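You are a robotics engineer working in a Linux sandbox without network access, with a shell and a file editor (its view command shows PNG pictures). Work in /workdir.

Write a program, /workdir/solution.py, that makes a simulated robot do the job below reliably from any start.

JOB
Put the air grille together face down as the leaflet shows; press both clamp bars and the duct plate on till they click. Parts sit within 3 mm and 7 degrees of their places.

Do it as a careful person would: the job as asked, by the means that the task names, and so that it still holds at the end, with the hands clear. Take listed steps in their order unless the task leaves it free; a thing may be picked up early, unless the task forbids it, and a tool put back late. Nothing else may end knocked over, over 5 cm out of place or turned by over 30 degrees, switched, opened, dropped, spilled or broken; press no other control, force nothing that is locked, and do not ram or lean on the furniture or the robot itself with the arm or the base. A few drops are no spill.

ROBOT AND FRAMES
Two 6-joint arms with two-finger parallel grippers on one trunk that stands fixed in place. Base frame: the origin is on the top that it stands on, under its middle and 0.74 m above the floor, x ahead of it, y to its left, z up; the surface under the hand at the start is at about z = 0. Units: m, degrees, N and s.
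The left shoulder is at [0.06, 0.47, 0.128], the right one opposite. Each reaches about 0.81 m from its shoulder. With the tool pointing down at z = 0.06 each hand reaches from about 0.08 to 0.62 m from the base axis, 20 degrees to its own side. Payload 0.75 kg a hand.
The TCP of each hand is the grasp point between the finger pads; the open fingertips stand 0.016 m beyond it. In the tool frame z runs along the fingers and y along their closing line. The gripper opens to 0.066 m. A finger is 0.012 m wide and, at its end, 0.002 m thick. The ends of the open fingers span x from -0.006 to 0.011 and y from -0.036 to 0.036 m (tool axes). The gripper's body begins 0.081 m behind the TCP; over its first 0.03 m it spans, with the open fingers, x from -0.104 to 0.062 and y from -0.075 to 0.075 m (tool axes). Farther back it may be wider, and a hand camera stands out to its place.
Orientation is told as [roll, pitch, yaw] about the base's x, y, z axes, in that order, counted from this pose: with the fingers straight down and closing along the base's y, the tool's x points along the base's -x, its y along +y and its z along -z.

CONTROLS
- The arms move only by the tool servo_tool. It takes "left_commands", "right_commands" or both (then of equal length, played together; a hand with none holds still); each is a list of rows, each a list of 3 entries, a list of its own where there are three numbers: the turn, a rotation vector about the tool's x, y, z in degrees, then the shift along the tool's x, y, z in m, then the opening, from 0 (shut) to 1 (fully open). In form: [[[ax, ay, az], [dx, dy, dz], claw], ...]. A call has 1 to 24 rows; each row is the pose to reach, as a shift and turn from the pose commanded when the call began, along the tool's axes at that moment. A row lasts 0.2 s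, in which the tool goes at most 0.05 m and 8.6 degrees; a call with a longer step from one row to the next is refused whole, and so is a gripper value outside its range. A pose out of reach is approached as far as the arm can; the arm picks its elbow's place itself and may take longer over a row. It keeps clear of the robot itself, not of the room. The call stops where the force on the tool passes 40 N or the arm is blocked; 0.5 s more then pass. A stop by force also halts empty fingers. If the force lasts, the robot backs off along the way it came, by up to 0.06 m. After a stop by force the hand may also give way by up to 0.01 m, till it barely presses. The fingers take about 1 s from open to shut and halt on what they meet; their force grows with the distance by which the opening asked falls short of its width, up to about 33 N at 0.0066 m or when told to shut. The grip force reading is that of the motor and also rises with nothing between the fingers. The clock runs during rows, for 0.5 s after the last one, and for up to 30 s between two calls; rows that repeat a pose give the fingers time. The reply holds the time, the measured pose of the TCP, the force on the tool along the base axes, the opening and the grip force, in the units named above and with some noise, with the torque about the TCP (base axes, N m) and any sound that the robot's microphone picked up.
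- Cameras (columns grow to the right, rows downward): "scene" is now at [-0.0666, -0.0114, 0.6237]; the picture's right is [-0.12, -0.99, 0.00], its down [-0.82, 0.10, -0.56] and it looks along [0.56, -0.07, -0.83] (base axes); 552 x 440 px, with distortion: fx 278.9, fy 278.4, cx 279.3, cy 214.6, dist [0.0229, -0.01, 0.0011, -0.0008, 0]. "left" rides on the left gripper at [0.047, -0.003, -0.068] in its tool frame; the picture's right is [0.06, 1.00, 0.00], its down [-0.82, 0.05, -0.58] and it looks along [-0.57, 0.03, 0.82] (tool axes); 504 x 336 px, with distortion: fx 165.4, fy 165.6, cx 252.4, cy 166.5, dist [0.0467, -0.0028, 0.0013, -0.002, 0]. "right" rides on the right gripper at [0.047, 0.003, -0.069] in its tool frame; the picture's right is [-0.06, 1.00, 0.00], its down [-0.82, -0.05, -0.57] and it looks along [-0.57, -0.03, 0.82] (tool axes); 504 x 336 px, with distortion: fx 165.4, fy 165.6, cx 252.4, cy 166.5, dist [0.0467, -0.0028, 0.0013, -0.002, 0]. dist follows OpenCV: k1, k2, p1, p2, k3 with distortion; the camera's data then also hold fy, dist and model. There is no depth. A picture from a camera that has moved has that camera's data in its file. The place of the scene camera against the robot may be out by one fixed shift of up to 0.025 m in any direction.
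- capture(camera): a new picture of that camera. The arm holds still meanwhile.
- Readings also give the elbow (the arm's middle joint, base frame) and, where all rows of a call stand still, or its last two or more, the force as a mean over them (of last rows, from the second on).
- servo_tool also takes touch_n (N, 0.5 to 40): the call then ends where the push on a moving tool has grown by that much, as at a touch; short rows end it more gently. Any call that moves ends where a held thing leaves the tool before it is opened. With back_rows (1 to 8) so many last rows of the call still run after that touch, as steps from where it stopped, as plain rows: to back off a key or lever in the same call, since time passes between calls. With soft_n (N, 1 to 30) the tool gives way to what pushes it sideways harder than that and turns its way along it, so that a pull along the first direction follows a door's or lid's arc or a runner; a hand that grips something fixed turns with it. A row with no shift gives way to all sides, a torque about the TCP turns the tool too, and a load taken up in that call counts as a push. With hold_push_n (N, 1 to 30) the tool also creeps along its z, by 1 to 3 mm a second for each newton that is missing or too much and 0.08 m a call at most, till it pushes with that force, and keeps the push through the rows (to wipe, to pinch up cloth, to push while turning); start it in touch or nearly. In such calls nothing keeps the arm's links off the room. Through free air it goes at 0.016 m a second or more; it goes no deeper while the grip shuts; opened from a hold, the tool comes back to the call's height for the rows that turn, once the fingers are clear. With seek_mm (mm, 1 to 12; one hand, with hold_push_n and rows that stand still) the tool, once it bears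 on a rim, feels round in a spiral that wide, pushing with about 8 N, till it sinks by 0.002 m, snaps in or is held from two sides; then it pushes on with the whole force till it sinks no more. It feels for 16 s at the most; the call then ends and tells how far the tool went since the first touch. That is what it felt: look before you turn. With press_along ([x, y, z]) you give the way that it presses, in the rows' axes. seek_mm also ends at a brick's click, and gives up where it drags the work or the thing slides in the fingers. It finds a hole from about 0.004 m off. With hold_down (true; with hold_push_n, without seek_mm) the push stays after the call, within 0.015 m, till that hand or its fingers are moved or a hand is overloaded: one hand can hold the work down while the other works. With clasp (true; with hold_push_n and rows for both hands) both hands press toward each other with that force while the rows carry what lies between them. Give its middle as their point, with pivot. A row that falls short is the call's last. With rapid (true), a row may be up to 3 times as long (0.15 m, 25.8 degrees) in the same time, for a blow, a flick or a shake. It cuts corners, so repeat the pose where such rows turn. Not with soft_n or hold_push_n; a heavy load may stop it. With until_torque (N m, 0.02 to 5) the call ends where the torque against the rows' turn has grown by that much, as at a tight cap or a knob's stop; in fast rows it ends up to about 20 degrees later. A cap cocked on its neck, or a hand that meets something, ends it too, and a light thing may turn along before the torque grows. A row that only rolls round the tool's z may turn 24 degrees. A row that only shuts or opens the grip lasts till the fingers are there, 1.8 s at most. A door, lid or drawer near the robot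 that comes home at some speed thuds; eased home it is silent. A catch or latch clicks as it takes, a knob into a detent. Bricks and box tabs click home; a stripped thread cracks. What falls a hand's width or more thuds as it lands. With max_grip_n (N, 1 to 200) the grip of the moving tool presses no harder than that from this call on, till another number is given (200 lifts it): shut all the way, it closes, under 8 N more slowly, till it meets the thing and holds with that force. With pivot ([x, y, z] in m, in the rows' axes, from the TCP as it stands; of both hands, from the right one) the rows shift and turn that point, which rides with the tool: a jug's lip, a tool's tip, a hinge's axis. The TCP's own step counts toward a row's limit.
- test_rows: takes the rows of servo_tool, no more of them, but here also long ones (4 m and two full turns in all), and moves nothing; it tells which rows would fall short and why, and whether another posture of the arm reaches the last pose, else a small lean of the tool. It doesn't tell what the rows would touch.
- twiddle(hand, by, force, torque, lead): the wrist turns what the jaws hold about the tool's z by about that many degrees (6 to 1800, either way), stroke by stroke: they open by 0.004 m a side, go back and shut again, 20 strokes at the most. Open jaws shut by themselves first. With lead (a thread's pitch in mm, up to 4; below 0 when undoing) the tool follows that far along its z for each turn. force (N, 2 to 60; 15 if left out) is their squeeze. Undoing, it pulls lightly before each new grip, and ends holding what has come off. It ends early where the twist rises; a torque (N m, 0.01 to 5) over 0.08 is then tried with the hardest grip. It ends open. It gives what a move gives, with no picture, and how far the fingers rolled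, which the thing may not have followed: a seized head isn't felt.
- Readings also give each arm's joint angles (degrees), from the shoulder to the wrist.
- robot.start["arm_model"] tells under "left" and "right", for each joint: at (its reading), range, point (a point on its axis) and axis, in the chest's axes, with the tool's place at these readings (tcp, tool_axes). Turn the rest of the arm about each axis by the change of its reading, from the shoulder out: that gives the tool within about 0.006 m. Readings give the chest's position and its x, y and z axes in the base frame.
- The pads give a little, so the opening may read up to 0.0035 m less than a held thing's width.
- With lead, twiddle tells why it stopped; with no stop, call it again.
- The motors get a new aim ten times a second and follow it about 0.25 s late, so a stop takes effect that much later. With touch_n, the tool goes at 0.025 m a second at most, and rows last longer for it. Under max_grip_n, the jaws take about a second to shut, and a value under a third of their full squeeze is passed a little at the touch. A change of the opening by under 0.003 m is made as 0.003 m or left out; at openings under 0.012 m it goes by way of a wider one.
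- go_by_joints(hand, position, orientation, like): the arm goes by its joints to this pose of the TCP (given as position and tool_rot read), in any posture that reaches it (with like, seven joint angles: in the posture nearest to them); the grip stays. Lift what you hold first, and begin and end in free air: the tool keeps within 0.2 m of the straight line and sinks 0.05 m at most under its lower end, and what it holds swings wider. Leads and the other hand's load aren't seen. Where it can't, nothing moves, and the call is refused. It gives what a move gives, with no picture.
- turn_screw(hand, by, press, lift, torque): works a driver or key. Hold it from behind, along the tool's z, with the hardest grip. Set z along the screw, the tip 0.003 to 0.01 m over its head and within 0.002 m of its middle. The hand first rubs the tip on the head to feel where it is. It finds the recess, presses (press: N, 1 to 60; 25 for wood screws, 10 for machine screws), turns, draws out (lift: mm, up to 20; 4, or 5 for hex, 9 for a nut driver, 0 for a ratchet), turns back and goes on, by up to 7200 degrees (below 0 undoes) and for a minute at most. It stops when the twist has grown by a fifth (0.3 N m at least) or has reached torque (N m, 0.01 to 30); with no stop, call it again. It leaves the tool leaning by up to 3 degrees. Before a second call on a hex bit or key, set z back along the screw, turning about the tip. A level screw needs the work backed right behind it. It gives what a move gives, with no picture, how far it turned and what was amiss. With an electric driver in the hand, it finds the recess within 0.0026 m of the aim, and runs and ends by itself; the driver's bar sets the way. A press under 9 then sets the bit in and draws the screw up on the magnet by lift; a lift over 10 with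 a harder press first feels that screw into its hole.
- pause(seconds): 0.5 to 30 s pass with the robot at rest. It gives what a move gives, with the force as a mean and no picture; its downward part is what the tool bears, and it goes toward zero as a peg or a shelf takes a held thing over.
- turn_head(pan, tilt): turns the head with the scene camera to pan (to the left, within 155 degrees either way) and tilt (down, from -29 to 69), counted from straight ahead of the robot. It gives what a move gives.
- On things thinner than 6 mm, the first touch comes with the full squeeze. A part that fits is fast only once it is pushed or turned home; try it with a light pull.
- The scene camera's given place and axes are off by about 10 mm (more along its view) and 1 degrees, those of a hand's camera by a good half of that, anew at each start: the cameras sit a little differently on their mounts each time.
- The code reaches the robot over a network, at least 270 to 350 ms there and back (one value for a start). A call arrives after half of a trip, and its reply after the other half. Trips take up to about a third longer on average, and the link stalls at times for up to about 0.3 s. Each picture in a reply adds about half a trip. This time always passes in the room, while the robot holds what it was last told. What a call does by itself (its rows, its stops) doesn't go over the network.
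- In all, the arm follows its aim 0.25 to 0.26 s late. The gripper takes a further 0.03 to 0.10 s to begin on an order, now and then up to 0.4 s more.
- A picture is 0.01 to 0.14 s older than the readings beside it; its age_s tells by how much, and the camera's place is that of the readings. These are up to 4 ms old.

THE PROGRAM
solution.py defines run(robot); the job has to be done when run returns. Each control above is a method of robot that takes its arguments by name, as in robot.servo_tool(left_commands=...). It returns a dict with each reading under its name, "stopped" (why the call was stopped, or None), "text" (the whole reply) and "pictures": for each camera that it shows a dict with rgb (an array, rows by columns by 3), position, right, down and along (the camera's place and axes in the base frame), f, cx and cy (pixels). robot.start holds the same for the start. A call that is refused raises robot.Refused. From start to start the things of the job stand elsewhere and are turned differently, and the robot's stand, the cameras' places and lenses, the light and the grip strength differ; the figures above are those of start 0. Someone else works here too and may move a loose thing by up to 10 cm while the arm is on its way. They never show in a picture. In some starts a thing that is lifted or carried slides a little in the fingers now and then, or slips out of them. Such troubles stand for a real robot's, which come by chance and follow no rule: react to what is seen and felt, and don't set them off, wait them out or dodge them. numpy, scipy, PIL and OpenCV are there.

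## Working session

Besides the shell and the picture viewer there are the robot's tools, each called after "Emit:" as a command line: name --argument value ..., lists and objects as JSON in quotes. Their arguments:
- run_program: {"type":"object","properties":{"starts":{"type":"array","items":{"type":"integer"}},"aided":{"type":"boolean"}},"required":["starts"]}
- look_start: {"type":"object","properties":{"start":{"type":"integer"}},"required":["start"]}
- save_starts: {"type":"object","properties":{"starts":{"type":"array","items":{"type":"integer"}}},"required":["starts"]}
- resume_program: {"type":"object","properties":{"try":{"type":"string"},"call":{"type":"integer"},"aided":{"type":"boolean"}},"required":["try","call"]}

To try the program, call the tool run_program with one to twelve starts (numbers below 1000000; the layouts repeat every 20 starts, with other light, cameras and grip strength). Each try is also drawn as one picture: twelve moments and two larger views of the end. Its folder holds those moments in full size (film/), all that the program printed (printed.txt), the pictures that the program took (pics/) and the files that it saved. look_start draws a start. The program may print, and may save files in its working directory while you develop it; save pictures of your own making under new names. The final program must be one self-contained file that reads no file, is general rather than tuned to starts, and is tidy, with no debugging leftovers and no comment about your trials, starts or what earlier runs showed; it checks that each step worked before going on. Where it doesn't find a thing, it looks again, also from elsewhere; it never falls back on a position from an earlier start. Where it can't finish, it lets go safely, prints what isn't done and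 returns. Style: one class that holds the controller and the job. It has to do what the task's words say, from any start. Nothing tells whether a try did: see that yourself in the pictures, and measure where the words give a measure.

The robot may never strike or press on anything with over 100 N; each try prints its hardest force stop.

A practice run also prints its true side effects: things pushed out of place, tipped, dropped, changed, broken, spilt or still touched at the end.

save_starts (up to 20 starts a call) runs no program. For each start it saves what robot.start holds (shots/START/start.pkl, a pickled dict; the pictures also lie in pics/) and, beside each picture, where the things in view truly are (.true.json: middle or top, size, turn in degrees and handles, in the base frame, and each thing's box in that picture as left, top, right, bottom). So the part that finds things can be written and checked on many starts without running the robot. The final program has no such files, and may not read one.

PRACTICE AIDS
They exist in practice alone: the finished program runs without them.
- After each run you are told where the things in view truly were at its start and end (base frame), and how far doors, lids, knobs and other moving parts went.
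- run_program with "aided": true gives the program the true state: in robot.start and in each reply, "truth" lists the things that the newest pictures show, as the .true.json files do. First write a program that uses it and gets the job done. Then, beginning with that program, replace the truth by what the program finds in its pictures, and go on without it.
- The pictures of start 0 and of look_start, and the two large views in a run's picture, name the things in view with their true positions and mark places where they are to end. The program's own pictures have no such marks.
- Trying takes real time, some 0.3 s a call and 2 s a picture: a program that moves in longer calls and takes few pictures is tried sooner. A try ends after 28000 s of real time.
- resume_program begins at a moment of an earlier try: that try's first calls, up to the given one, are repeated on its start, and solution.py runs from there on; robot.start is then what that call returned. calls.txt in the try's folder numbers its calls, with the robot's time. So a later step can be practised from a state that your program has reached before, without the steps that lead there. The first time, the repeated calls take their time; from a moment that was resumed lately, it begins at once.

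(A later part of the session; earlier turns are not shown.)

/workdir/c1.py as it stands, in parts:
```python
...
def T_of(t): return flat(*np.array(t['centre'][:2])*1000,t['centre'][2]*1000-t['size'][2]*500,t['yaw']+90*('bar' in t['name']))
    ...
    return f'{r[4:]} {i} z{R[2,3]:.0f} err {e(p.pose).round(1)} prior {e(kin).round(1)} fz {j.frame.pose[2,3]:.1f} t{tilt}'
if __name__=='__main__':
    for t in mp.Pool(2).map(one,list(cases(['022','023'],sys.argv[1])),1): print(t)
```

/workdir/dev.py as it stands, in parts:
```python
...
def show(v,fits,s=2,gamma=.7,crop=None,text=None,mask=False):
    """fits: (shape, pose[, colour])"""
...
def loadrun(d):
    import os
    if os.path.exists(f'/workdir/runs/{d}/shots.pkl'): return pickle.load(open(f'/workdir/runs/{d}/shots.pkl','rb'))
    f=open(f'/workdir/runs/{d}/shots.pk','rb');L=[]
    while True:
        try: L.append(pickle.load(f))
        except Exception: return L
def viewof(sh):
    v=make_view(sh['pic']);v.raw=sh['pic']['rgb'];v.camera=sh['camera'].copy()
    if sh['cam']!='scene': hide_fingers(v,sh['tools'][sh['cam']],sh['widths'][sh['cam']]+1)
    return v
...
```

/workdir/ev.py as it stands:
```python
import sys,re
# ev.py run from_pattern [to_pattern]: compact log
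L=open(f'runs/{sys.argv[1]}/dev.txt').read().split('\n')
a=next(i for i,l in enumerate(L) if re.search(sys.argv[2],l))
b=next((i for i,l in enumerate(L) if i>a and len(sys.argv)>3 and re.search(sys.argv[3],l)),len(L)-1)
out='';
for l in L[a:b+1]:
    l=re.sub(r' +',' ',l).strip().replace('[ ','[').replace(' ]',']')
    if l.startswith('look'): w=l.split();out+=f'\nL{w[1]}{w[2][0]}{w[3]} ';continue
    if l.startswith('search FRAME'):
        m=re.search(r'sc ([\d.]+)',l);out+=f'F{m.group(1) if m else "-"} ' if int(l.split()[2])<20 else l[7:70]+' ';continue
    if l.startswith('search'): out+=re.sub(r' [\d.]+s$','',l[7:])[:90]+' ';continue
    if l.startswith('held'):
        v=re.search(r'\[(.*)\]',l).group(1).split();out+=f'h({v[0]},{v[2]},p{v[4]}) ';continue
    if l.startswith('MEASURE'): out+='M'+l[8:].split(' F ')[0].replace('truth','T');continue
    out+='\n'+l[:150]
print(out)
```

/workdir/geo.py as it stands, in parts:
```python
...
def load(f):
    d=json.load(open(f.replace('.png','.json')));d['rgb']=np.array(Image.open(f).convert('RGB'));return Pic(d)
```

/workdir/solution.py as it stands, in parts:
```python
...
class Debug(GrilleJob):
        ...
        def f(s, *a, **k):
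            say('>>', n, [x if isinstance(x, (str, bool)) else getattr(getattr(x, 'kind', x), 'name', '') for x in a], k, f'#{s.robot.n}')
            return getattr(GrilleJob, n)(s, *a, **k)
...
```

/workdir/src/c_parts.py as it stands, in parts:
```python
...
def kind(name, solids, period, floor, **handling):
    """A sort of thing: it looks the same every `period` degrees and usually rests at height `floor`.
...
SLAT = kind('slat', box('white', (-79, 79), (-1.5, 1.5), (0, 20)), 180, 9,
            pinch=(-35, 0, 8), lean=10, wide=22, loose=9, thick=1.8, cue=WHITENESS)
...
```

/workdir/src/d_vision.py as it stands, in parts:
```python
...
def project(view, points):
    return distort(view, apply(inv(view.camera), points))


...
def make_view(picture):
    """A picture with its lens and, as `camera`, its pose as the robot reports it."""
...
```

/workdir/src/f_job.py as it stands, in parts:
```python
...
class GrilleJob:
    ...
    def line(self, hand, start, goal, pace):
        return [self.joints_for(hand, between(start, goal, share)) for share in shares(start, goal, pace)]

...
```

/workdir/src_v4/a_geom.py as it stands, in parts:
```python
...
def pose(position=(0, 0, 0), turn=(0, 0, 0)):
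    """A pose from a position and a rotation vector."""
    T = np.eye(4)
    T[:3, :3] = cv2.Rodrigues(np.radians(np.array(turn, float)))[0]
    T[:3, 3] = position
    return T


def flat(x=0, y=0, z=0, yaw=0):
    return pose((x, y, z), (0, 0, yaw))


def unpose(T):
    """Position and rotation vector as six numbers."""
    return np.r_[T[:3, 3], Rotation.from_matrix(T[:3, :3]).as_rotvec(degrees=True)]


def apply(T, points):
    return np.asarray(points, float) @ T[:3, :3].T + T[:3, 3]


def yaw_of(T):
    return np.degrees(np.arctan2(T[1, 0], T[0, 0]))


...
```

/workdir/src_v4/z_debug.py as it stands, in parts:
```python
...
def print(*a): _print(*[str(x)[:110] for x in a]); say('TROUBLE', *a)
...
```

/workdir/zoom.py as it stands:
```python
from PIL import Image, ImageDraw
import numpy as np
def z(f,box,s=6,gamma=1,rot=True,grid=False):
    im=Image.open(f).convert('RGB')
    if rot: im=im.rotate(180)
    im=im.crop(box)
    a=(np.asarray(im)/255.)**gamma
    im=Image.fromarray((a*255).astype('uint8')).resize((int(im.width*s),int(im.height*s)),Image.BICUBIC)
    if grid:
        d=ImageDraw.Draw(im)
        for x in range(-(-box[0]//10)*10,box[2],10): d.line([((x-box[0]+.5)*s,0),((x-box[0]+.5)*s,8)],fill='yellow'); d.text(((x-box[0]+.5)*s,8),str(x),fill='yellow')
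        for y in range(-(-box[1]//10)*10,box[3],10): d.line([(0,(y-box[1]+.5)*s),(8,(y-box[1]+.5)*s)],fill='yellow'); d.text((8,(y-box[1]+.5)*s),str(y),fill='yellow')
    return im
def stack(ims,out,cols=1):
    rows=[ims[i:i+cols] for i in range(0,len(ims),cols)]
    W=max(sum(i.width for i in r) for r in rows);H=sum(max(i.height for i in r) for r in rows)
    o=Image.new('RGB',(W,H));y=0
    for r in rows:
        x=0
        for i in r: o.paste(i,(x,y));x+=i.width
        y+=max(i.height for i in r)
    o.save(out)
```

View /workdir/v/a.png

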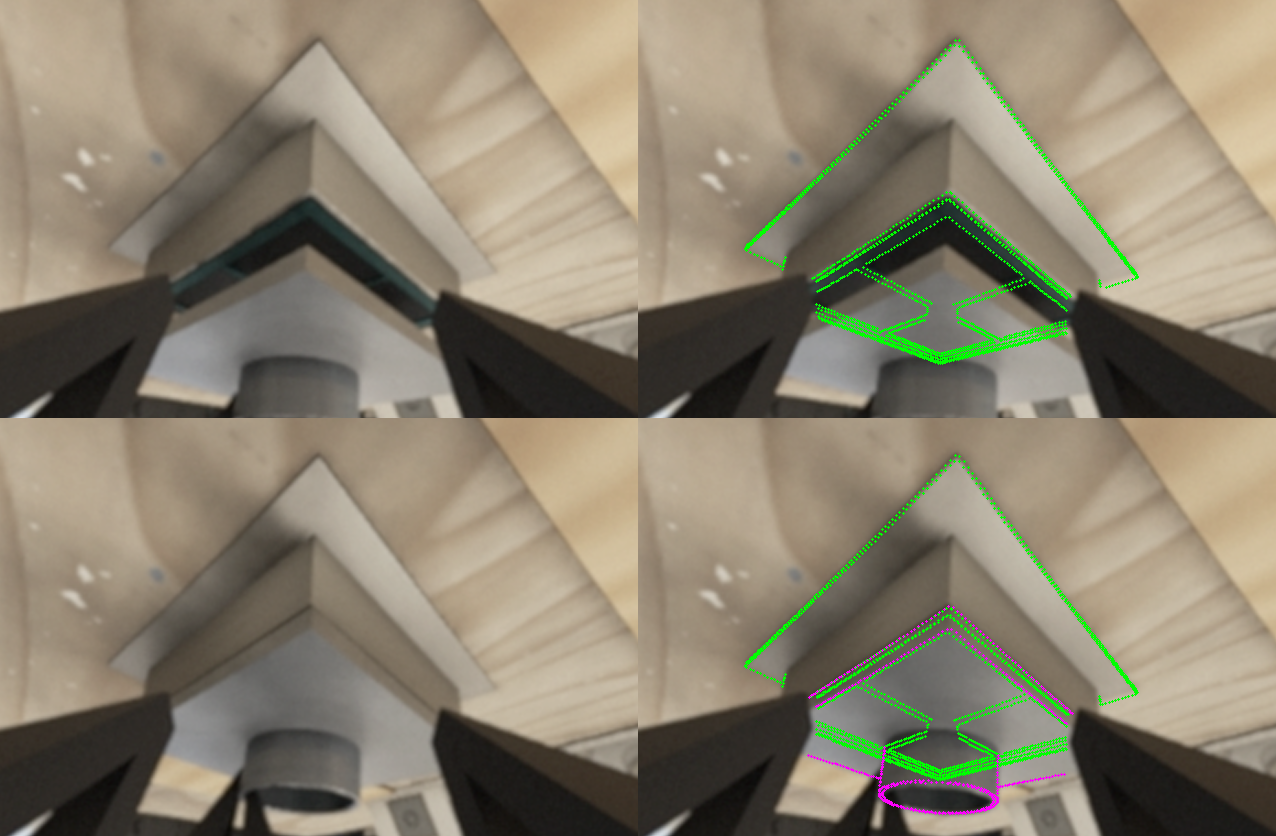

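```bash
cd /workdir; python ev.py 023_start46 "PLAN left FRAME|PLAN right FRAME" "look 51 " | cut -c1-160 | head -60; cat > c5.py <<'E'
from dev import *
ims=[]
for r,ids in eval(sys.argv[1]):
  S=loadrun(r)
  for i in ids:
    sh=S[i];v=viewof(sh);n,T,sc,a=sh['fits'][-1];k=globals()[n]
    s=3.2;crop=(200,40,305,250)
    im=np.array(show(v,[],s=s,gamma=.8))
    for P,c in ((a,(0,0,255)),(T,(0,255,0))):
        for x in (-79,79):
            for z in (0,k.top):
                u=project(v,apply(P,(x,0,z)));cv2.line(im,(int((u[0]+.5)*s)+12,int((u[1]+.5)*s)),(int((u[0]+.5)*s)+30,int((u[1]+.5)*s)),c,1)
    im=Image.fromarray(im[int(crop[1]*s):int(crop[3]*s),int(crop[0]*s):int(crop[2]*s)]);ImageDraw.Draw(im).text((2,2),f'{r} {i}',fill=(255,255,0));ims.append(im)
stack(ims,'v/a.png',4)
E
python c5.py "[('023_start46',(49,50,52,54,55,56,58,59))]"
```

```text
PLAN right FRAME 0 lean 0 at [379.3 -35.8 -0.4 0. -0.4 8.9] tidy True
L10r#27 F0.58 
grip right 0 -> 3.8 #30 33.3
grip right 20 -> 19.7 #32 0.1
L11r#35 F0.62 
L12l#38 SLAT 12 sc 0.85 d [1.6 -1.1 -1.7 0. -0.3 -0.2] [0.75] 
PLAN left SLAT 0 lean 20 at [220.3 215.6 7.3 0. 0. -89.1] tidy True
L13l#40 SLAT 6 sc 0.77 d [-0.1 0.3 1.3 -0.2 -0.5 0.1] [0.66] 
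grip left 0 -> 1.9 #42 33.0
L14r#46 F0.64 
PLAN right FRAME 0 lean 0 at [352.9 -37.1 0.1 0.2 -0.5 -11.1] tidy True
L15r#48 F0.57 
grip right 0 -> 3.8 #51 33.1
grip right 20 -> 19.7 #53 0.0
L16r#56 F0.67 
L17l#59 F0.64 h(-0.2,-0.,p0.) M[7.1 1.2 59.4 -0.1 -1. -0.5] T [7.5 0.9 60.] yaw 0 tilt 1
L18l#65 F0.60 h(-0.,0.,p0.) M[-1.9 1.8 45.3 0. 0. 0.3] T [-1. 1.8 46.] yaw 1 tilt 1
L19l#71 F0.60 h(-0.,0.,p0.) M[-0.3 0.7 40.3 0.2 0.2 0.1] T [0.5 0.1 41.] yaw 1 tilt 1
L20l#73 F0.58 h(0.,0.,p-0.) M[-0.2 -0.4 32.5 -0.2 0.1 0.] T [0.8 -0.9 33.] yaw 1 tilt 1
L21l#77 F0.58 h(0.2,0.6,p-1.) M[-1.5 0.1 2.8 0.2 -1. -0.1] T [-0.4 -0.2 3.] yaw 1 tilt 1
grip left 9 -> 9.5 #78 0.1
L22l#81 F0.67 SLAT 1 sc 0.88 d [-0. 0.4 -0.1 0.2 -0.1 0.1] [] 
CHECK slat [-0. 0.4 -0.1 0.2 -0.1 0.1] truth [-0.5 0.1 0.] yaw 0 tilt 0 True
L23l#83 SLAT 12 sc 0.85 d [1.6 -0.3 -0.5 0. -0.2 0.] [] 
PLAN left SLAT 1 lean 15 at [249.2 216.2 8.5 0. 0. -88.9] tidy True
L24l#85 SLAT 6 sc 0.80 d [-0.2 0. 0.7 -0.2 -0.4 0.] [] 
grip left 0 -> 1.9 #87 32.9
L25l#90 F0.73 h(-0.3,0.,p-0.) M[10.3 3.1 61.7 -0. -0. 0.1] T [10.4 2.4 62.] yaw 0 tilt 1
L26l#93 F0.61 h(0.,0.,p-0.) M[-1.2 0.1 42.9 -0.2 0.3 -0.5] T [-0.5 0.7 43.] yaw 0 tilt 1
L27l#95 F0.61 h(-0.,0.,p0.) M[-0.4 0. 43.7 0.1 -0.1 0.1] T [-0.3 -0.3 43.] yaw 1 tilt 1
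L28l#97 F0.56 h(-0.,0.,p0.) M[0.8 1.5 32.1 0. 0.3 0.1] T [1.4 1.2 32.] yaw 1 tilt 1
L29l#101 F0.54 h(0.1,0.5,p-0.8) M[-0.2 0.1 4. 0.7 -1. 0.3] T [-0.3 -0.3 3.] yaw 0 tilt 1
grip left 9 -> 9.7 #102 0.0
L30l#105 F0.72 SLAT 1 sc 0.91 d [-0. 0.1 -0.1 -0. -0.1 0.2] [] 
CHECK slat [-0. 0.1 -0.1 -0. -0.1 0.2] truth [-0.5 0.7 0.] yaw 0 tilt 0 True
L31l#107 SLAT 12 sc 0.87 d [1.4 -0.5 -0.2 0.1 -0.2 0.] [] 
PLAN left SLAT 2 lean 10 at [276.9 217. 8.8 0. 0. -88.9] tidy True
L32l#109 SLAT 6 sc 0.82 d [-0.2 0.2 0.2 -0.2 -0.3 0.1] [] 
grip left 0 -> 1.9 #115 32.3
L33l#118 F0.73 h(0.9,0.5,p-0.8) M[12.9 1.5 65.9 -0.4 -1. 0.] T [12.8 1.6 65.] yaw 0 tilt 0
L34l#124 F0.60 h(-0.,-0.2,p0.3) M[-1.3 0.5 41.1 0.1 0.2 -0.3] T [-1.2 0.1 40.] yaw 0 tilt 2
L35l#130 F0.60 h(-0.1,-0.3,p0.5) M[-0. -0.6 44.5 0. 0.9 0.2] T [-0. -0.6 44.] yaw 1 tilt 2
L36l#132 F0.58 h(0.,0.2,p-0.3) M[-0.2 2.3 32.5 -0. -0.5 0.1] T [0.2 2.5 32.] yaw 1 tilt 1
L37l#139 F0.52 h(0.2,0.8,p-1.3) M[-0.3 0. 1.1 0.6 -0.4 0.] T [-1.2 0.1 1.] yaw 0 tilt 1
grip left 9 -> 9.7 #140 0.0
L38l#143 F0.70 SLAT 1 sc 0.88 d [0. 0.2 -0.1 -0. -0.1 0.1] [] 
CHECK slat [0. 0.2 -0.1 -0. -0.1 0.1] truth [-1.2 0.1 0.] yaw 0 tilt 0 True
L39l#145 SLAT 12 sc 0.85 d [0.8 -0.6 0.1 0.1 -0. 0.1] [] 
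PLAN left SLAT 3 lean 10 at [304.9 218.1 9.1 0. 0. -88.8] tidy True
L40l#147 SLAT 6 sc 0.83 d [-0.7 -0.6 -0.5 -0.2 -0.2 -0.] [] 
grip left 0 -> 1.9 #151 33.5
L41l#154 F0.75 h(0.3,0.2,p-0.3) M[11.2 -1.5 58.4 -0.1 -0.2 -0.1] T [10.7 -1.5 58.] yaw 0 tilt 1
L42l#159 F0.61 h(-0.,-0.2,p0.3) M[-0.8 0.3 43.2 -0. -0.1 -0.1] T [-1.2 0.7 43.] yaw 0 tilt 1
L43l#161 F0.57 h(-0.,0.,p-0.) M[-0. 0.3 31.3 -0. 0. 0.1] T [-0.2 1. 31.] yaw 1 tilt 1
L44l#165 F0.49 h(0.,-0.,p-0.) M[-0.3 0.4 1.3 0.4 0.5 -0.7] T [-1. -0.2 1.] yaw 0 tilt 2
grip left 9 -> 9.7 #166 0.0
L45l#169 F0.66 SLAT 1 sc 0.92 d [-0. 0.3 -0.1 -0.1 -0.1 -0.] [] 
CHECK slat [-0. 0.3 -0.1 -0.1 -0.1 -0.] truth [-1. -0.2 0.] yaw 0 tilt 0 True
L46l#171 SLAT 12 sc 0.84 d [0.4 -0.5 0.6 0.1 -0. -0.] [] 
```

View /workdir/v/a.png

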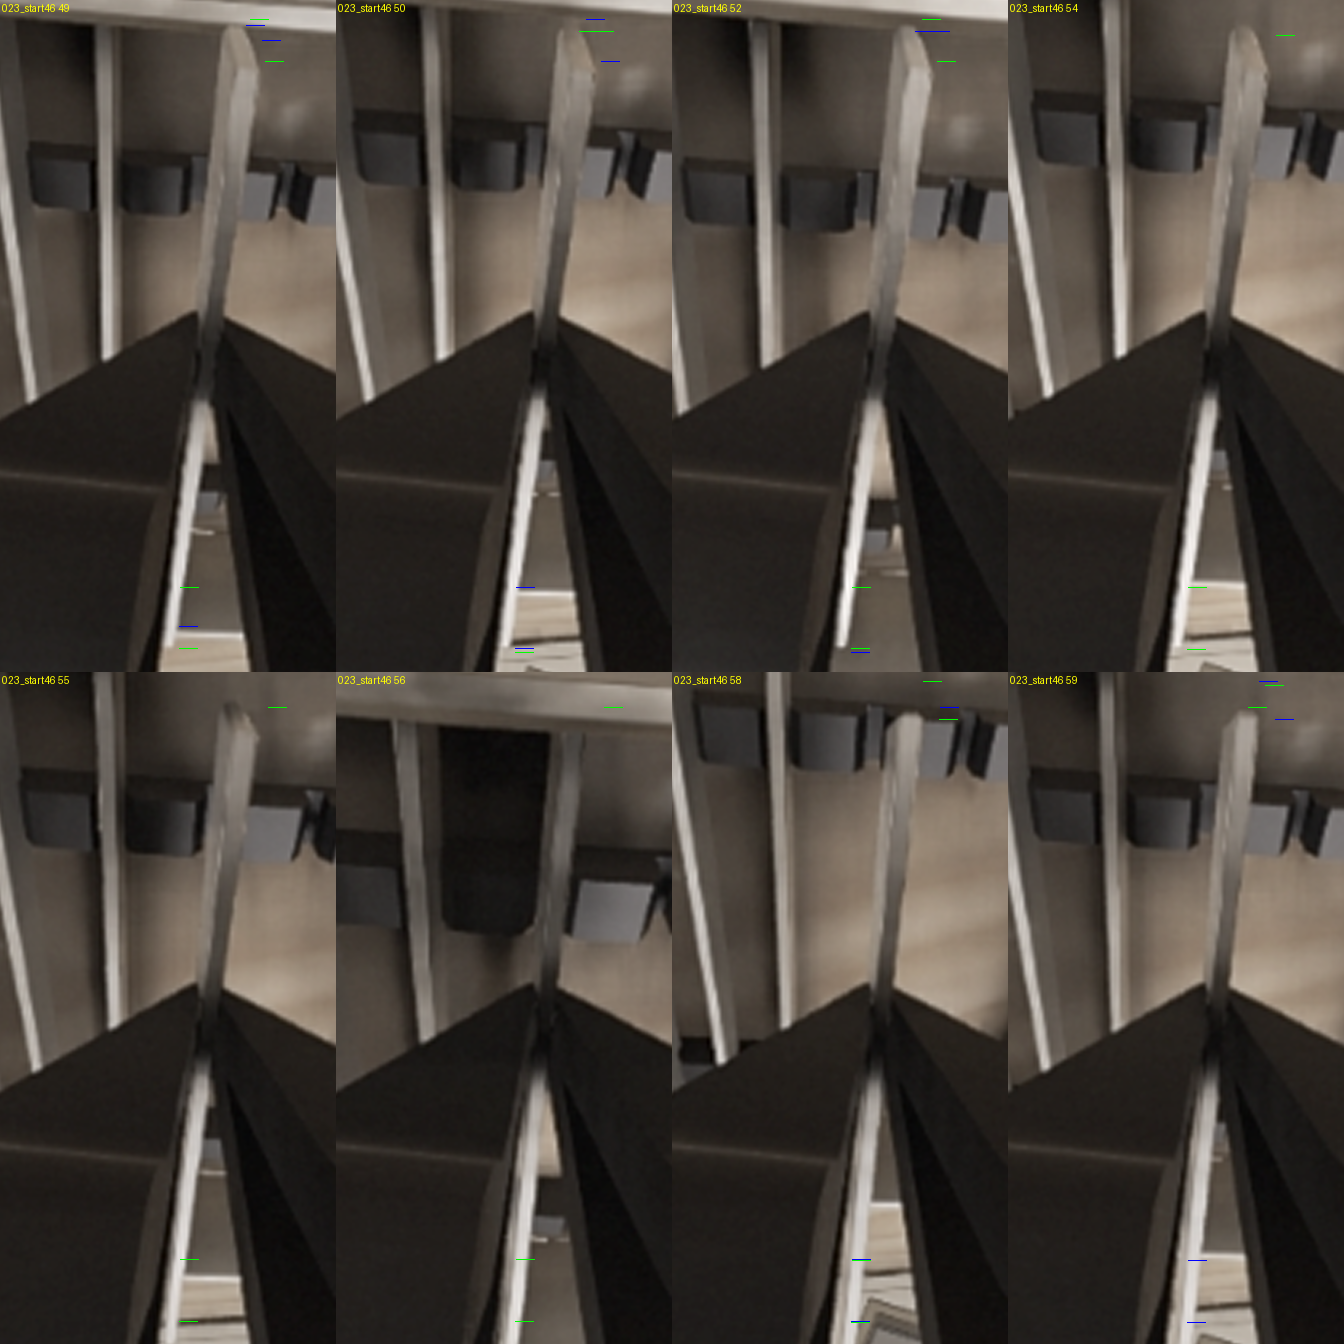

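```bash
cd /workdir; cat > e1.py <<'E'
from c1 import *
# data set of looks at a held slat or bar
D=[]
for d in sorted(sum([glob.glob(f'runs/{p}*') for p in sys.argv[1:]],[])):
    r=os.path.basename(d);S=loadrun(r)
    for i,sh in enumerate(S):
        if sh['cam'] in sh['held'] and sh['fits'] and sh['fits'][-1][0] in('SLAT','BAR') and sh['fits'][-1][2]==1 and sh['truth']:
            n,T,_,a=sh['fits'][-1];k=globals()[n];F=[f[1] for f in sh['fits'] if f[0]=='FRAME']
            if not F: continue
            F=F[0];tr=sh['truth'];TF=[t for t in tr if t['name']=='grille frame']
            if not TF: continue
            TF=T_of(TF[0]);TF=TF@flat(yaw=180*round((yaw_of(F)-yaw_of(TF))/180))
            C=[(apply(F@inv(TF),np.array(t['centre'])*1000),t['tilt']) for t in tr if t['name'].endswith(k.name)]
            c,tilt=min(C,key=lambda c:norm(c[0]-apply(T,(0,0,k.top/2))))
            turn=flat(yaw=180*(sh['held'][sh['cam']][1][0,0]>0));v=viewof(sh);v.rgb=None;v.explained=None
            first=not D or D[-1]['r']!=r or D[-1]['i']!=i-1
            D.append(dict(r=r,i=i,n=n,T=T@turn,a=a@turn,c=c,tilt=tilt,pic=sh['pic'],camera=sh['camera'],tool=sh['tools'][sh['cam']],first=first,F=F))
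pickle.dump(D,open('e1.pkl','wb'));print(len(D))
E=np.array([d['T'][:3,:3].T@(apply(d['T'],(0,0,globals()[d['n']].top/2))-d['c']) for d in D])
for n in('SLAT','BAR'):
    m=np.array([d['n']==n for d in D]);print(n,np.median(E[m],0),E[m].std(0))
print([(d['r'][4:],d['i'],d['tilt'],e.round(1).tolist()) for d,e in zip(D,E) if abs(e[0])>2 or abs(e[2])>3.2])
print([(d['r'][4:],d['i'],d['tilt']) for d in D if min(d['tilt'],180-d['tilt'])>2])
E
python e1.py 020 021 022 023
```

```text
494
SLAT [-0.01 -0.08  0.64] [0.76 0.51 1.23]
BAR [ 0.62 -0.39 -0.15] [0.71 0.65 1.17]
[('start41', 77, 178, [1.8, -2.4, -3.3]), ('start46', 48, 1, [-0.4, 0.1, 4.9]), ('start46', 50, 1, [-0.6, 0.4, 7.8]), ('start46', 51, 11, [0.1, -0.3, 7.1]), ('start46', 53, 1, [-3.6, 0.1, 1.3]), ('start46', 54, 1, [-3.3, 0.5, 1.3]), ('start46', 55, 3, [-3.4, -0.1, -1.4]), ('start46', 56, 16, [-3.3, -0.0, -8.9]), ('start46', 58, 16, [-1.3, -0.1, -8.8]), ('start46', 59, 15, [-3.2, 0.7, 1.7]), ('start46', 60, 1, [-2.5, 0.8, 0.6]), ('start46', 61, 1, [-2.3, 0.2, 0.7]), ('start46', 62, 4, [-2.9, 0.3, 1.1]), ('start46', 100, 1, [2.1, -0.5, -1.3]), ('start46', 101, 0, [2.7, -0.6, -1.4]), ('start48', 74, 1, [2.3, 1.1, -1.6])]
[('start41', 78, 177), ('start41', 80, 177), ('start41', 81, 177), ('start41', 88, 4), ('start41', 89, 3), ('start41', 90, 3), ('start44', 52, 3), ('start44', 66, 3), ('start45', 19, 4), ('start46', 49, 7), ('start46', 51, 11), ('start46', 52, 11), ('start46', 55, 3), ('start46', 56, 16), ('start46', 58, 16), ('start46', 59, 15), ('start46', 62, 4), ('start47', 47, 5), ('start48', 33, 5), ('start48', 40, 4)]
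```

```bash
cd /workdir; cat > e2.py <<'E'
from dev import *
import multiprocessing as mp
D=pickle.load(open('e1.pkl','rb'))
def view_of(d):
    v=make_view(d['pic']);v.raw=d['pic']['rgb'];v.camera=d['camera'];return v
def best_pose(d):
    """the logged pose, turned about the pads to the true height of the middle"""
    k=globals()[d['n']];T=d['T'];pads=pose(np.add(k.pinch,(0,0,3)))
    e=T[:3,:3].T@(apply(T,(0,0,k.top/2))-d['c'])
    if abs(e[2]-.6)>3: T=T@pads@pose(turn=(0,np.degrees((e[2]-.8)/35),0))@inv(pads)
    e=T[:3,:3].T@(apply(T,(0,0,k.top/2))-d['c'])
    if abs(e[0])>2: T=T@flat(-e[0])
    return T
def pitch_of(A,B): return unpose(inv(A)@B)[4]
def trial(d,fn=None):
    fn=fn or follow_ends
    k=globals()[d['n']];T=best_pose(d);v=view_of(d);pads=pose(np.add(k.pinch,(0,0,3)));out=[]
    for p in (0,-3,3,-10,10,16):
        P=T@pads@pose(turn=(0,p,0))@inv(pads)
        R=fn(v,k,P,d['first']);out.append(pitch_of(T,R))
    xs=[]
    for x in (0,-3,3):
        R=fn(v,k,T@flat(x),True) if d['first'] else T
        xs.append((R[:3,:3].T@(apply(R,(0,0,k.top/2))-d['c']))[0])
    return out+xs
def report(E):
    for n in('SLAT','BAR'):
        m=np.array([d['n']==n for d in D]);f=np.array([d['first'] for d in D])
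        print(n,m.sum(),'pitch wrong>2:',(abs(E[m,:6])>2).sum(0),'x',E[m&f,6:].mean(0),E[m&f,6:].std(0),(abs(E[m&f,6:])>2).sum(0),'of',(m&f).sum())
if __name__=='__main__':
    E=np.array(mp.Pool(2).map(trial,D,8));report(E);pickle.dump(E,open('e2.pkl','wb'))
    bad=[j for j in range(len(D)) if (abs(E[j,:6])>2).sum()>=3 or abs(E[j,0])>2];print(len(bad),[(D[j]['r'][9:],D[j]['i']) for j in bad])
    ims=[]
    for j in bad[::max(1,len(bad)//27)][:30]:
        d=D[j];v=view_of(d);k=globals()[d['n']];u=project(v,apply(best_pose(d),(79,0,k.top)))
        im=show(v,[],s=4,gamma=1,crop=(int(u[0])-16,int(u[1])-40,int(u[0])+16,int(u[1])+30),text=f"{d['r'][9:]} {d['i']} {E[j,0]:.0f}");ImageDraw.Draw(im).line([(0,162),(25,162)],fill=(0,255,0));ims.append(im)
    stack(ims,'v/a.png',10)
E
python e2.py
```

```text
SLAT 384 pitch wrong>2: [ 4 20 20 31 31 49] x [-0.   -0.17  0.07] [0.53 0.59 0.56] [0 0 0] of 84
BAR 110 pitch wrong>2: [3 4 4 4 4 7] x [0.75 0.25 1.51] [0.66 0.68 0.84] [0 0 5] of 23
35 [('40', 13), ('41', 11), ('41', 21), ('41', 38), ('41', 44), ('41', 45), ('41', 51), ('41', 59), ('41', 77), ('41', 78), ('41', 79), ('41', 81), ('44', 68), ('46', 17), ('46', 18), ('46', 19), ('46', 20), ('46', 21), ('46', 25), ('46', 26), ('46', 27), ('46', 28), ('46', 41), ('46', 42), ('46', 48), ('46', 50), ('46', 51), ('46', 53), ('46', 54), ('46', 55), ('46', 56), ('46', 58), ('46', 72), ('46', 82), ('50', 42)]
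```

View /workdir/v/a.png

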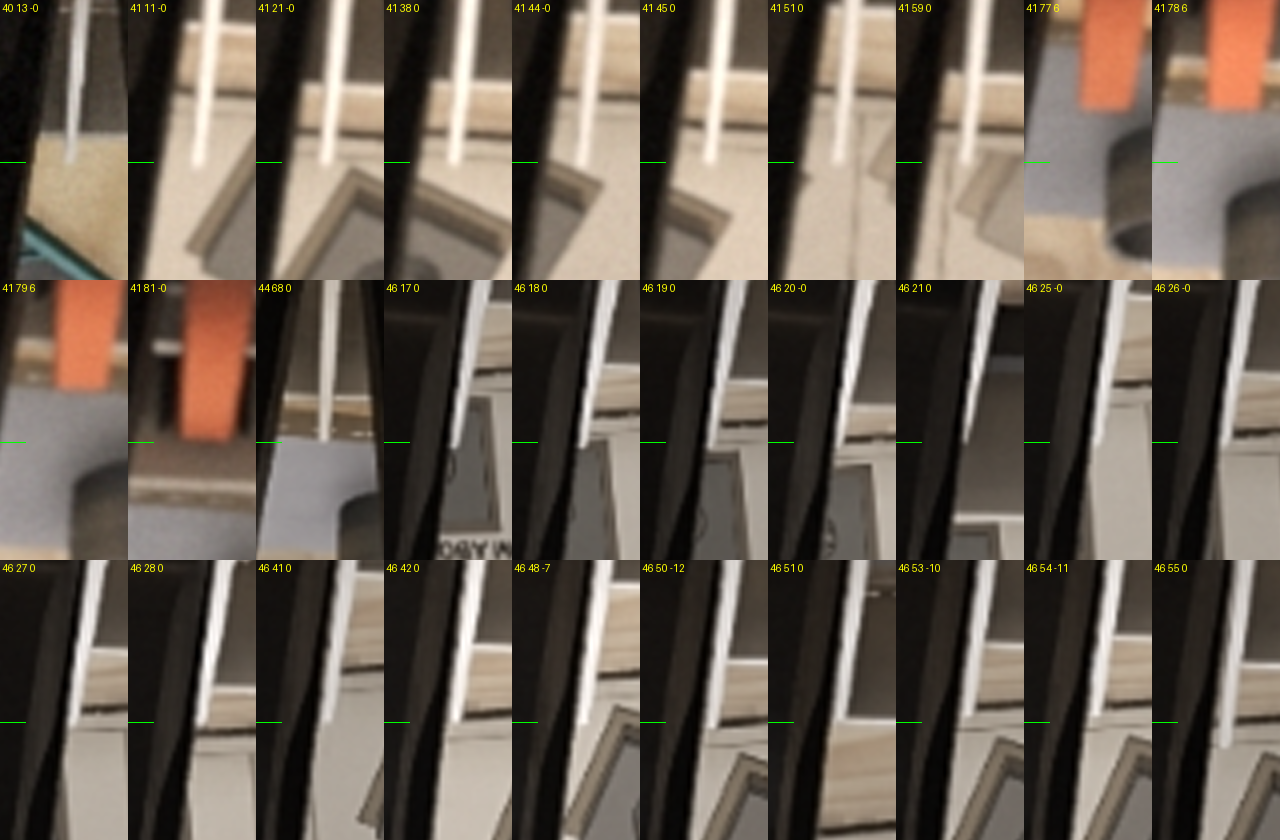

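```bash
cd /workdir; cat > e3.py <<'E'
from e2 import *
rng=np.random.default_rng(int(sys.argv[1]));ims=[]
L=[d for d in D if d['n']=='SLAT'];L=[d for d in L if d['tilt']>3]+[L[j] for j in rng.choice(len(L),40,replace=False)]
for d in L[:40]:
    v=view_of(d);k=SLAT;T=best_pose(d);u=project(v,apply(T,(-79,0,k.top)));c=(int(u[0])-16,int(u[1])-35,int(u[0])+16,int(u[1])+25)
    im=show(v,[],s=4,gamma=.9,crop=c,text=f"{d['r'][9:]} {d['i']} t{d['tilt']}")
    for z in (0,20):
        w=(project(v,apply(T,(-79,0,z)))+.5-c[:2])*4;ImageDraw.Draw(im).line([(w[0]-40,w[1]),(w[0]-22,w[1])],fill=(0,255,0) if z else (255,0,0))
    ims.append(im)
stack(ims,'v/a.png',10)
E
python e3.py 1
```

```text
(no output)
```

View /workdir/v/a.png

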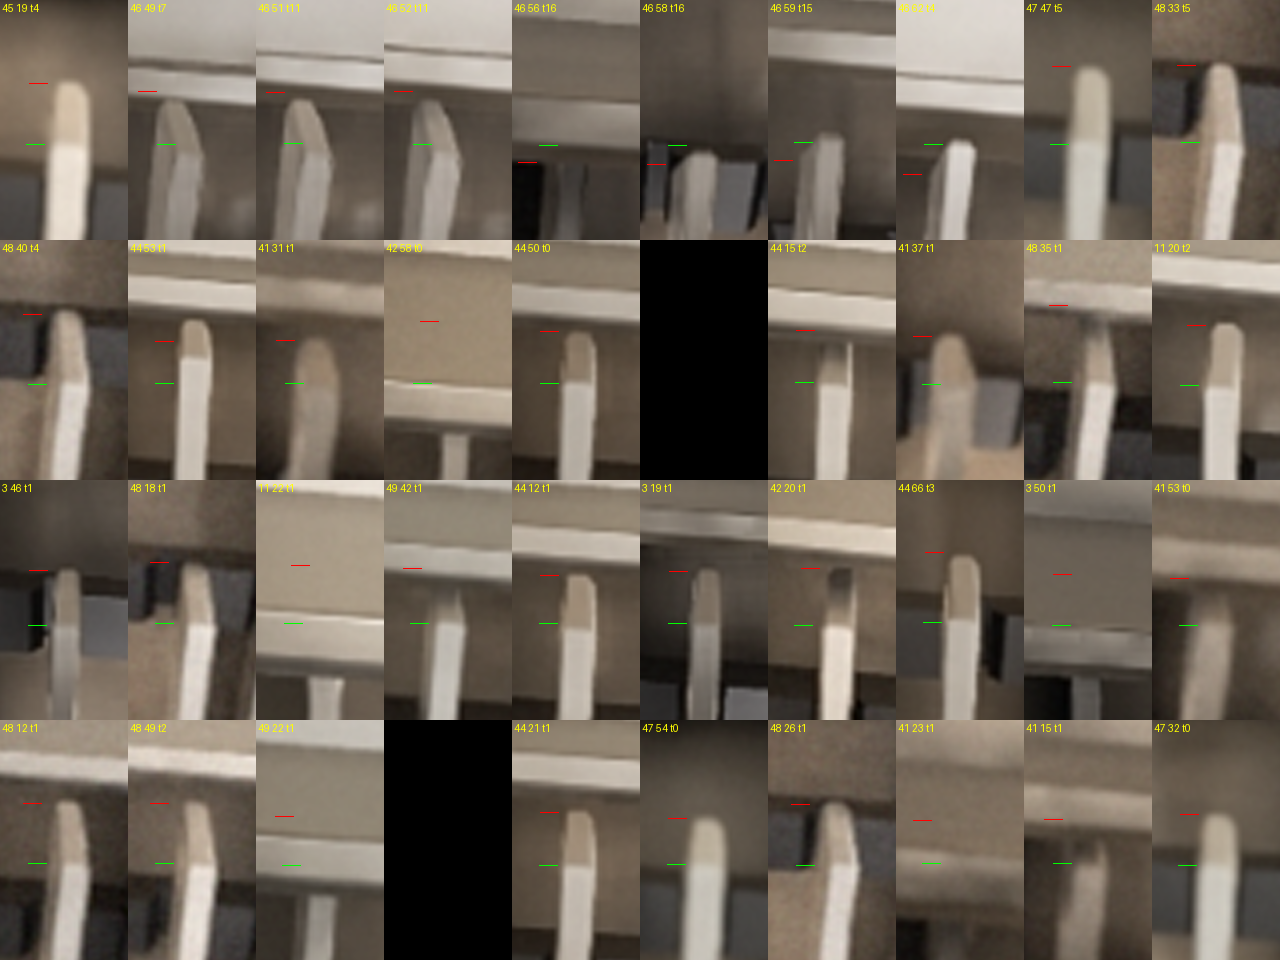

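```bash
cd /workdir; cat > e4.py <<'E'
from e2 import *
import e2
P=dict(c=.07,thr=.6,nw=.5,jump=.1,per=200,sig=2.5,back=(7,14,21,28,40),wf=1)
def follow2(view, kind, T, lengthwise):
    cue = np.log(view.rgb + 20) @ np.float32(kind.cue)
    length, width, top = kind.shape.points.max(0)
    pads, pitches, shifts = pose(np.add(kind.pinch, (0, 0, 3))), np.arange(-24, 24.1, 0.25), np.arange(-6, 6.1, 0.25)
    poses = np.array([T @ pads @ pose(turn=(0, pitch, 0)) @ inv(pads) for pitch in pitches])[:, None] @ [flat(s) for s in shifts]

    def across(x, z, rows=0):
        left, right = (project(view, (poses @ (x, y, z, 1))[..., :3]) for y in (width, -width))
        beside = (right - left) * (0.5 + 2 / norm(right - left, axis=-1, keepdims=True))
        return np.array([cv2.remap(cue, np.float32((left + right) / 2 + side * beside + (0, rows)), None, cv2.INTER_LINEAR, borderValue=np.nan) for side in (0, -1, 1)])

    def clear(rise,c=0.07):
        rise = np.nan_to_num(rise).clip(0)
        return rise ** 2 / (rise ** 2 + c ** 2) * (1 + 0.2 * np.minimum(rise, 0.5))

    def ridge(a): return a[0] - a[1:].max(0)
    end, beyond = across(length, top, -1.5), across(length, top, 1.5)
    far = clear(np.minimum(end[0] - beyond[0], ridge(end)),P['c']) * np.mean([clear(ridge(across(length - b, top)),P['c']) for b in P['back']], 0)
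    end, beyond = across(-length, 0, 1.5), across(-length, 0, -1.5)
    near = clear(end[0] - np.maximum(beyond[0], end[1:].min(0)))
    if kind is SLAT:
        near += clear(across(-length, top, 1.5)[0] - across(-length, top, -1.5)[0]) / 2
    near = near - (shifts / (5 if lengthwise else P['sig'])) ** 2
    total = P['wf']*np.maximum(far - P['thr'], 0)/(1-P['thr']) + P['nw'] * near - (abs(pitches) / P['per'] + P['jump'] * np.minimum(abs(pitches) / 2, 1))[:, None]
    i, j = np.unravel_index(total.argmax(), total.shape)
    return poses[i, j if lengthwise else len(shifts)//2]
def tr(a):
    P.update(a[1]);return trial(D[a[0]],follow2)
if __name__=='__main__':
  keep=[j for j,d in enumerate(D) if not (d['r']=='023_start41' and 77<=d['i']<=81) and (d['r'][-2:] in('41','46') or j%3==0 or d['first'] or d['tilt']>2)]
  DD=[D[j] for j in keep];E0=pickle.load(open('e2.pkl','rb'))[keep]
  def rep(E):
    e2.D=DD;report(E);print('   sd',np.clip(E[:,:6],-2,2).std(0),[(d['r'][9:],d['i'],round(e[0])) for d,e in zip(DD,E) if abs(e[0])>2])
  rep(E0)
  for ch in eval(sys.argv[1]):
    print(ch);rep(np.array(mp.Pool(2).map(tr,[(j,{**P,**ch}) for j in keep],8)))
E
time python e4.py "[{},dict(c=.04),dict(c=.04,jump=.25)]"
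```

```text
SLAT 233 pitch wrong>2: [ 4 20 20 29 29 42] x [-0.   -0.17  0.07] [0.53 0.59 0.56] [0 0 0] of 84
BAR 62 pitch wrong>2: [0 0 0 0 0 1] x [0.75 0.25 1.51] [0.66 0.68 0.84] [0 0 5] of 23
   sd [0.26 0.52 0.54 0.6  0.63 0.72] [('46', 48, -7), ('46', 50, -12), ('46', 53, -10), ('46', 54, -11)]
{}
SLAT 233 pitch wrong>2: [ 8  9 11  9 10 10] x [ 0.01 -0.22  0.17] [0.53 0.53 0.53] [0 0 0] of 84
BAR 62 pitch wrong>2: [1 3 4 3 4 4] x [0.73 0.25 1.41] [0.66 0.7  0.68] [0 0 4] of 23
   sd [0.41 0.52 0.54 0.52 0.53 0.53] [('42', 66, 19), ('46', 17, -18), ('46', 18, 9), ('46', 19, 9), ('46', 20, 18), ('46', 25, -12), ('46', 27, 9), ('46', 48, -7), ('46', 55, -13)]
{'c': 0.04}
SLAT 233 pitch wrong>2: [6 6 7 6 8 7] x [ 0.01 -0.3   0.17] [0.53 0.88 0.53] [0 1 0] of 84
BAR 62 pitch wrong>2: [1 1 2 1 2 1] x [0.76 0.24 1.41] [0.68 0.69 0.65] [1 0 4] of 23
   sd [0.38 0.48 0.49 0.47 0.49 0.46] [('42', 66, 19), ('46', 17, -18), ('46', 19, 9), ('46', 20, 18), ('46', 25, -12), ('46', 48, -7), ('46', 55, -3)]
{'c': 0.04, 'jump': 0.25}
SLAT 233 pitch wrong>2: [4 8 9 7 8 7] x [-0.   -0.29  0.16] [0.53 0.89 0.53] [0 1 0] of 84
BAR 62 pitch wrong>2: [1 2 2 2 2 3] x [0.76 0.25 1.41] [0.68 0.68 0.65] [1 0 4] of 23
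   sd [0.31 0.52 0.52 0.5  0.49 0.49] [('42', 66, 19), ('46', 19, 9), ('46', 20, 18), ('46', 48, -7), ('46', 55, -3)]
real	1m40.932s
user	3m6.732s
sys	0m9.171s
```

```bash
cd /workdir; cat > e5.py <<'E'
from e4 import *
P.update(c=.04,jump=.25);ims=[]
for r,i in eval(sys.argv[1]):
    d=next(d for d in D if d['r'][9:]==r and d['i']==i);v=view_of(d);k=globals()[d['n']];T=best_pose(d);R=follow2(v,k,T,d['first'])
    u=project(v,apply(T,(79,0,k.top)));c=(int(u[0])-20,int(u[1])-60,int(u[0])+20,int(u[1])+35)
    im=show(v,[],s=5,gamma=1,crop=c,text=f"{r} {i}");dr=ImageDraw.Draw(im)
    for Q,col in((T,(0,255,0)),(R,(255,0,0))):
        for x in range(79,0,-13):
            w=(project(v,apply(Q,(x,0,k.top)))+.5-c[:2])*5;dr.ellipse([w[0]-1,w[1]-1,w[0]+1,w[1]+1],fill=col)
    ims.append(im)
stack(ims,'v/a.png',6)
E
python e5.py "[('42',66),('46',17),('46',19),('46',20),('46',48),('46',55)]"
```

```text
(no output)
```

View /workdir/v/a.png

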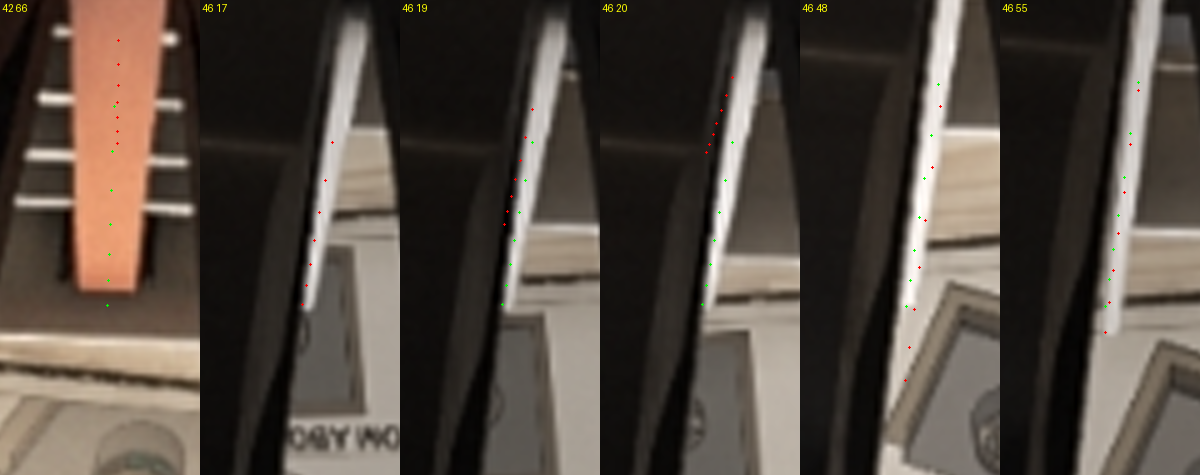

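```bash
cd /workdir; python - <<'E'
s=open('e4.py').read()
s=s.replace("def across(x, z, rows=0):","def across(x, z, rows=0, columns=0):").replace("+ (0, rows))","+ (columns, rows))")
a=s.index("    end, beyond = across(length, top, -1.5)");b=s.index("    near = near - ")
s=s[:a]+'''    far = 0
    for c in P['cols']:
        end, beyond = across(length, top, -1.5, c), across(length, top, 1.5, c)
        far = np.maximum(far, clear(np.minimum(end[0] - beyond[0], ridge(end)),P['c']) * np.mean([clear(ridge(across(length - b, top, 0, c)),P['c']) for b in P['back']], 0))
    end, beyond = across(-length, 0, 1.5), across(-length, 0, -1.5)
    near = clear(end[0] - np.maximum(beyond[0], end[1:].min(0))) * (apply(T, (-length, 0, 0))[2] > 42)
    if kind is SLAT:
        near += clear(across(-length, top, 1.5)[0] - across(-length, top, -1.5)[0]) / 2 * (apply(T, (-length, 0, top))[2] > 42)
'''+s[b:]
s=s.replace("P=dict(c=.07,thr=.6,nw=.5,jump=.1,","BAR.cue=(2.5,-2,0)\nP=dict(cols=(-1.2,0,1.2),c=.04,thr=.6,nw=.5,jump=.25,")
open('e4.py','w').write(s)
E
time python e4.py "[{},dict(nw=.8),dict(per=80),dict(thr=.45,per=80)]"
```

```text
SLAT 233 pitch wrong>2: [ 4 20 20 29 29 42] x [-0.   -0.17  0.07] [0.53 0.59 0.56] [0 0 0] of 84
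BAR 62 pitch wrong>2: [0 0 0 0 0 1] x [0.75 0.25 1.51] [0.66 0.68 0.84] [0 0 5] of 23
   sd [0.26 0.52 0.54 0.6  0.63 0.72] [('46', 48, -7), ('46', 50, -12), ('46', 53, -10), ('46', 54, -11)]
{}
SLAT 233 pitch wrong>2: [1 2 3 2 2 2] x [ 0.   -0.22  0.16] [0.53 0.53 0.53] [0 0 0] of 84
BAR 62 pitch wrong>2: [0 0 4 0 0 0] x [0.83 0.26 1.61] [0.69 0.59 0.84] [2 0 5] of 23
   sd [0.2  0.44 0.5  0.42 0.42 0.42] [('46', 55, -3)]
{'nw': 0.8}
SLAT 233 pitch wrong>2: [1 2 3 2 3 3] x [-0.01 -0.23  0.16] [0.54 0.53 0.54] [0 0 0] of 84
BAR 62 pitch wrong>2: [0 0 3 0 0 0] x [0.82 0.25 1.63] [0.71 0.59 0.84] [2 0 5] of 23
   sd [0.21 0.44 0.5  0.41 0.44 0.45] [('46', 55, -3)]
{'per': 80}
SLAT 233 pitch wrong>2: [1 2 3 2 2 2] x [ 0.   -0.22  0.16] [0.53 0.53 0.53] [0 0 0] of 84
BAR 62 pitch wrong>2: [0 0 4 0 0 0] x [0.83 0.26 1.58] [0.69 0.59 0.85] [2 0 5] of 23
   sd [0.2  0.44 0.51 0.42 0.44 0.44] [('46', 55, -3)]
{'thr': 0.45, 'per': 80}
SLAT 233 pitch wrong>2: [1 3 5 2 2 2] x [-0.01 -0.23  0.17] [0.53 0.53 0.53] [0 0 0] of 84
BAR 62 pitch wrong>2: [0 0 4 0 0 0] x [0.82 0.26 1.58] [0.71 0.59 0.85] [2 0 5] of 23
   sd [0.18 0.47 0.54 0.43 0.46 0.46] [('46', 55, -3)]
real	4m5.277s
user	7m45.331s
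sys	0m11.513s
```

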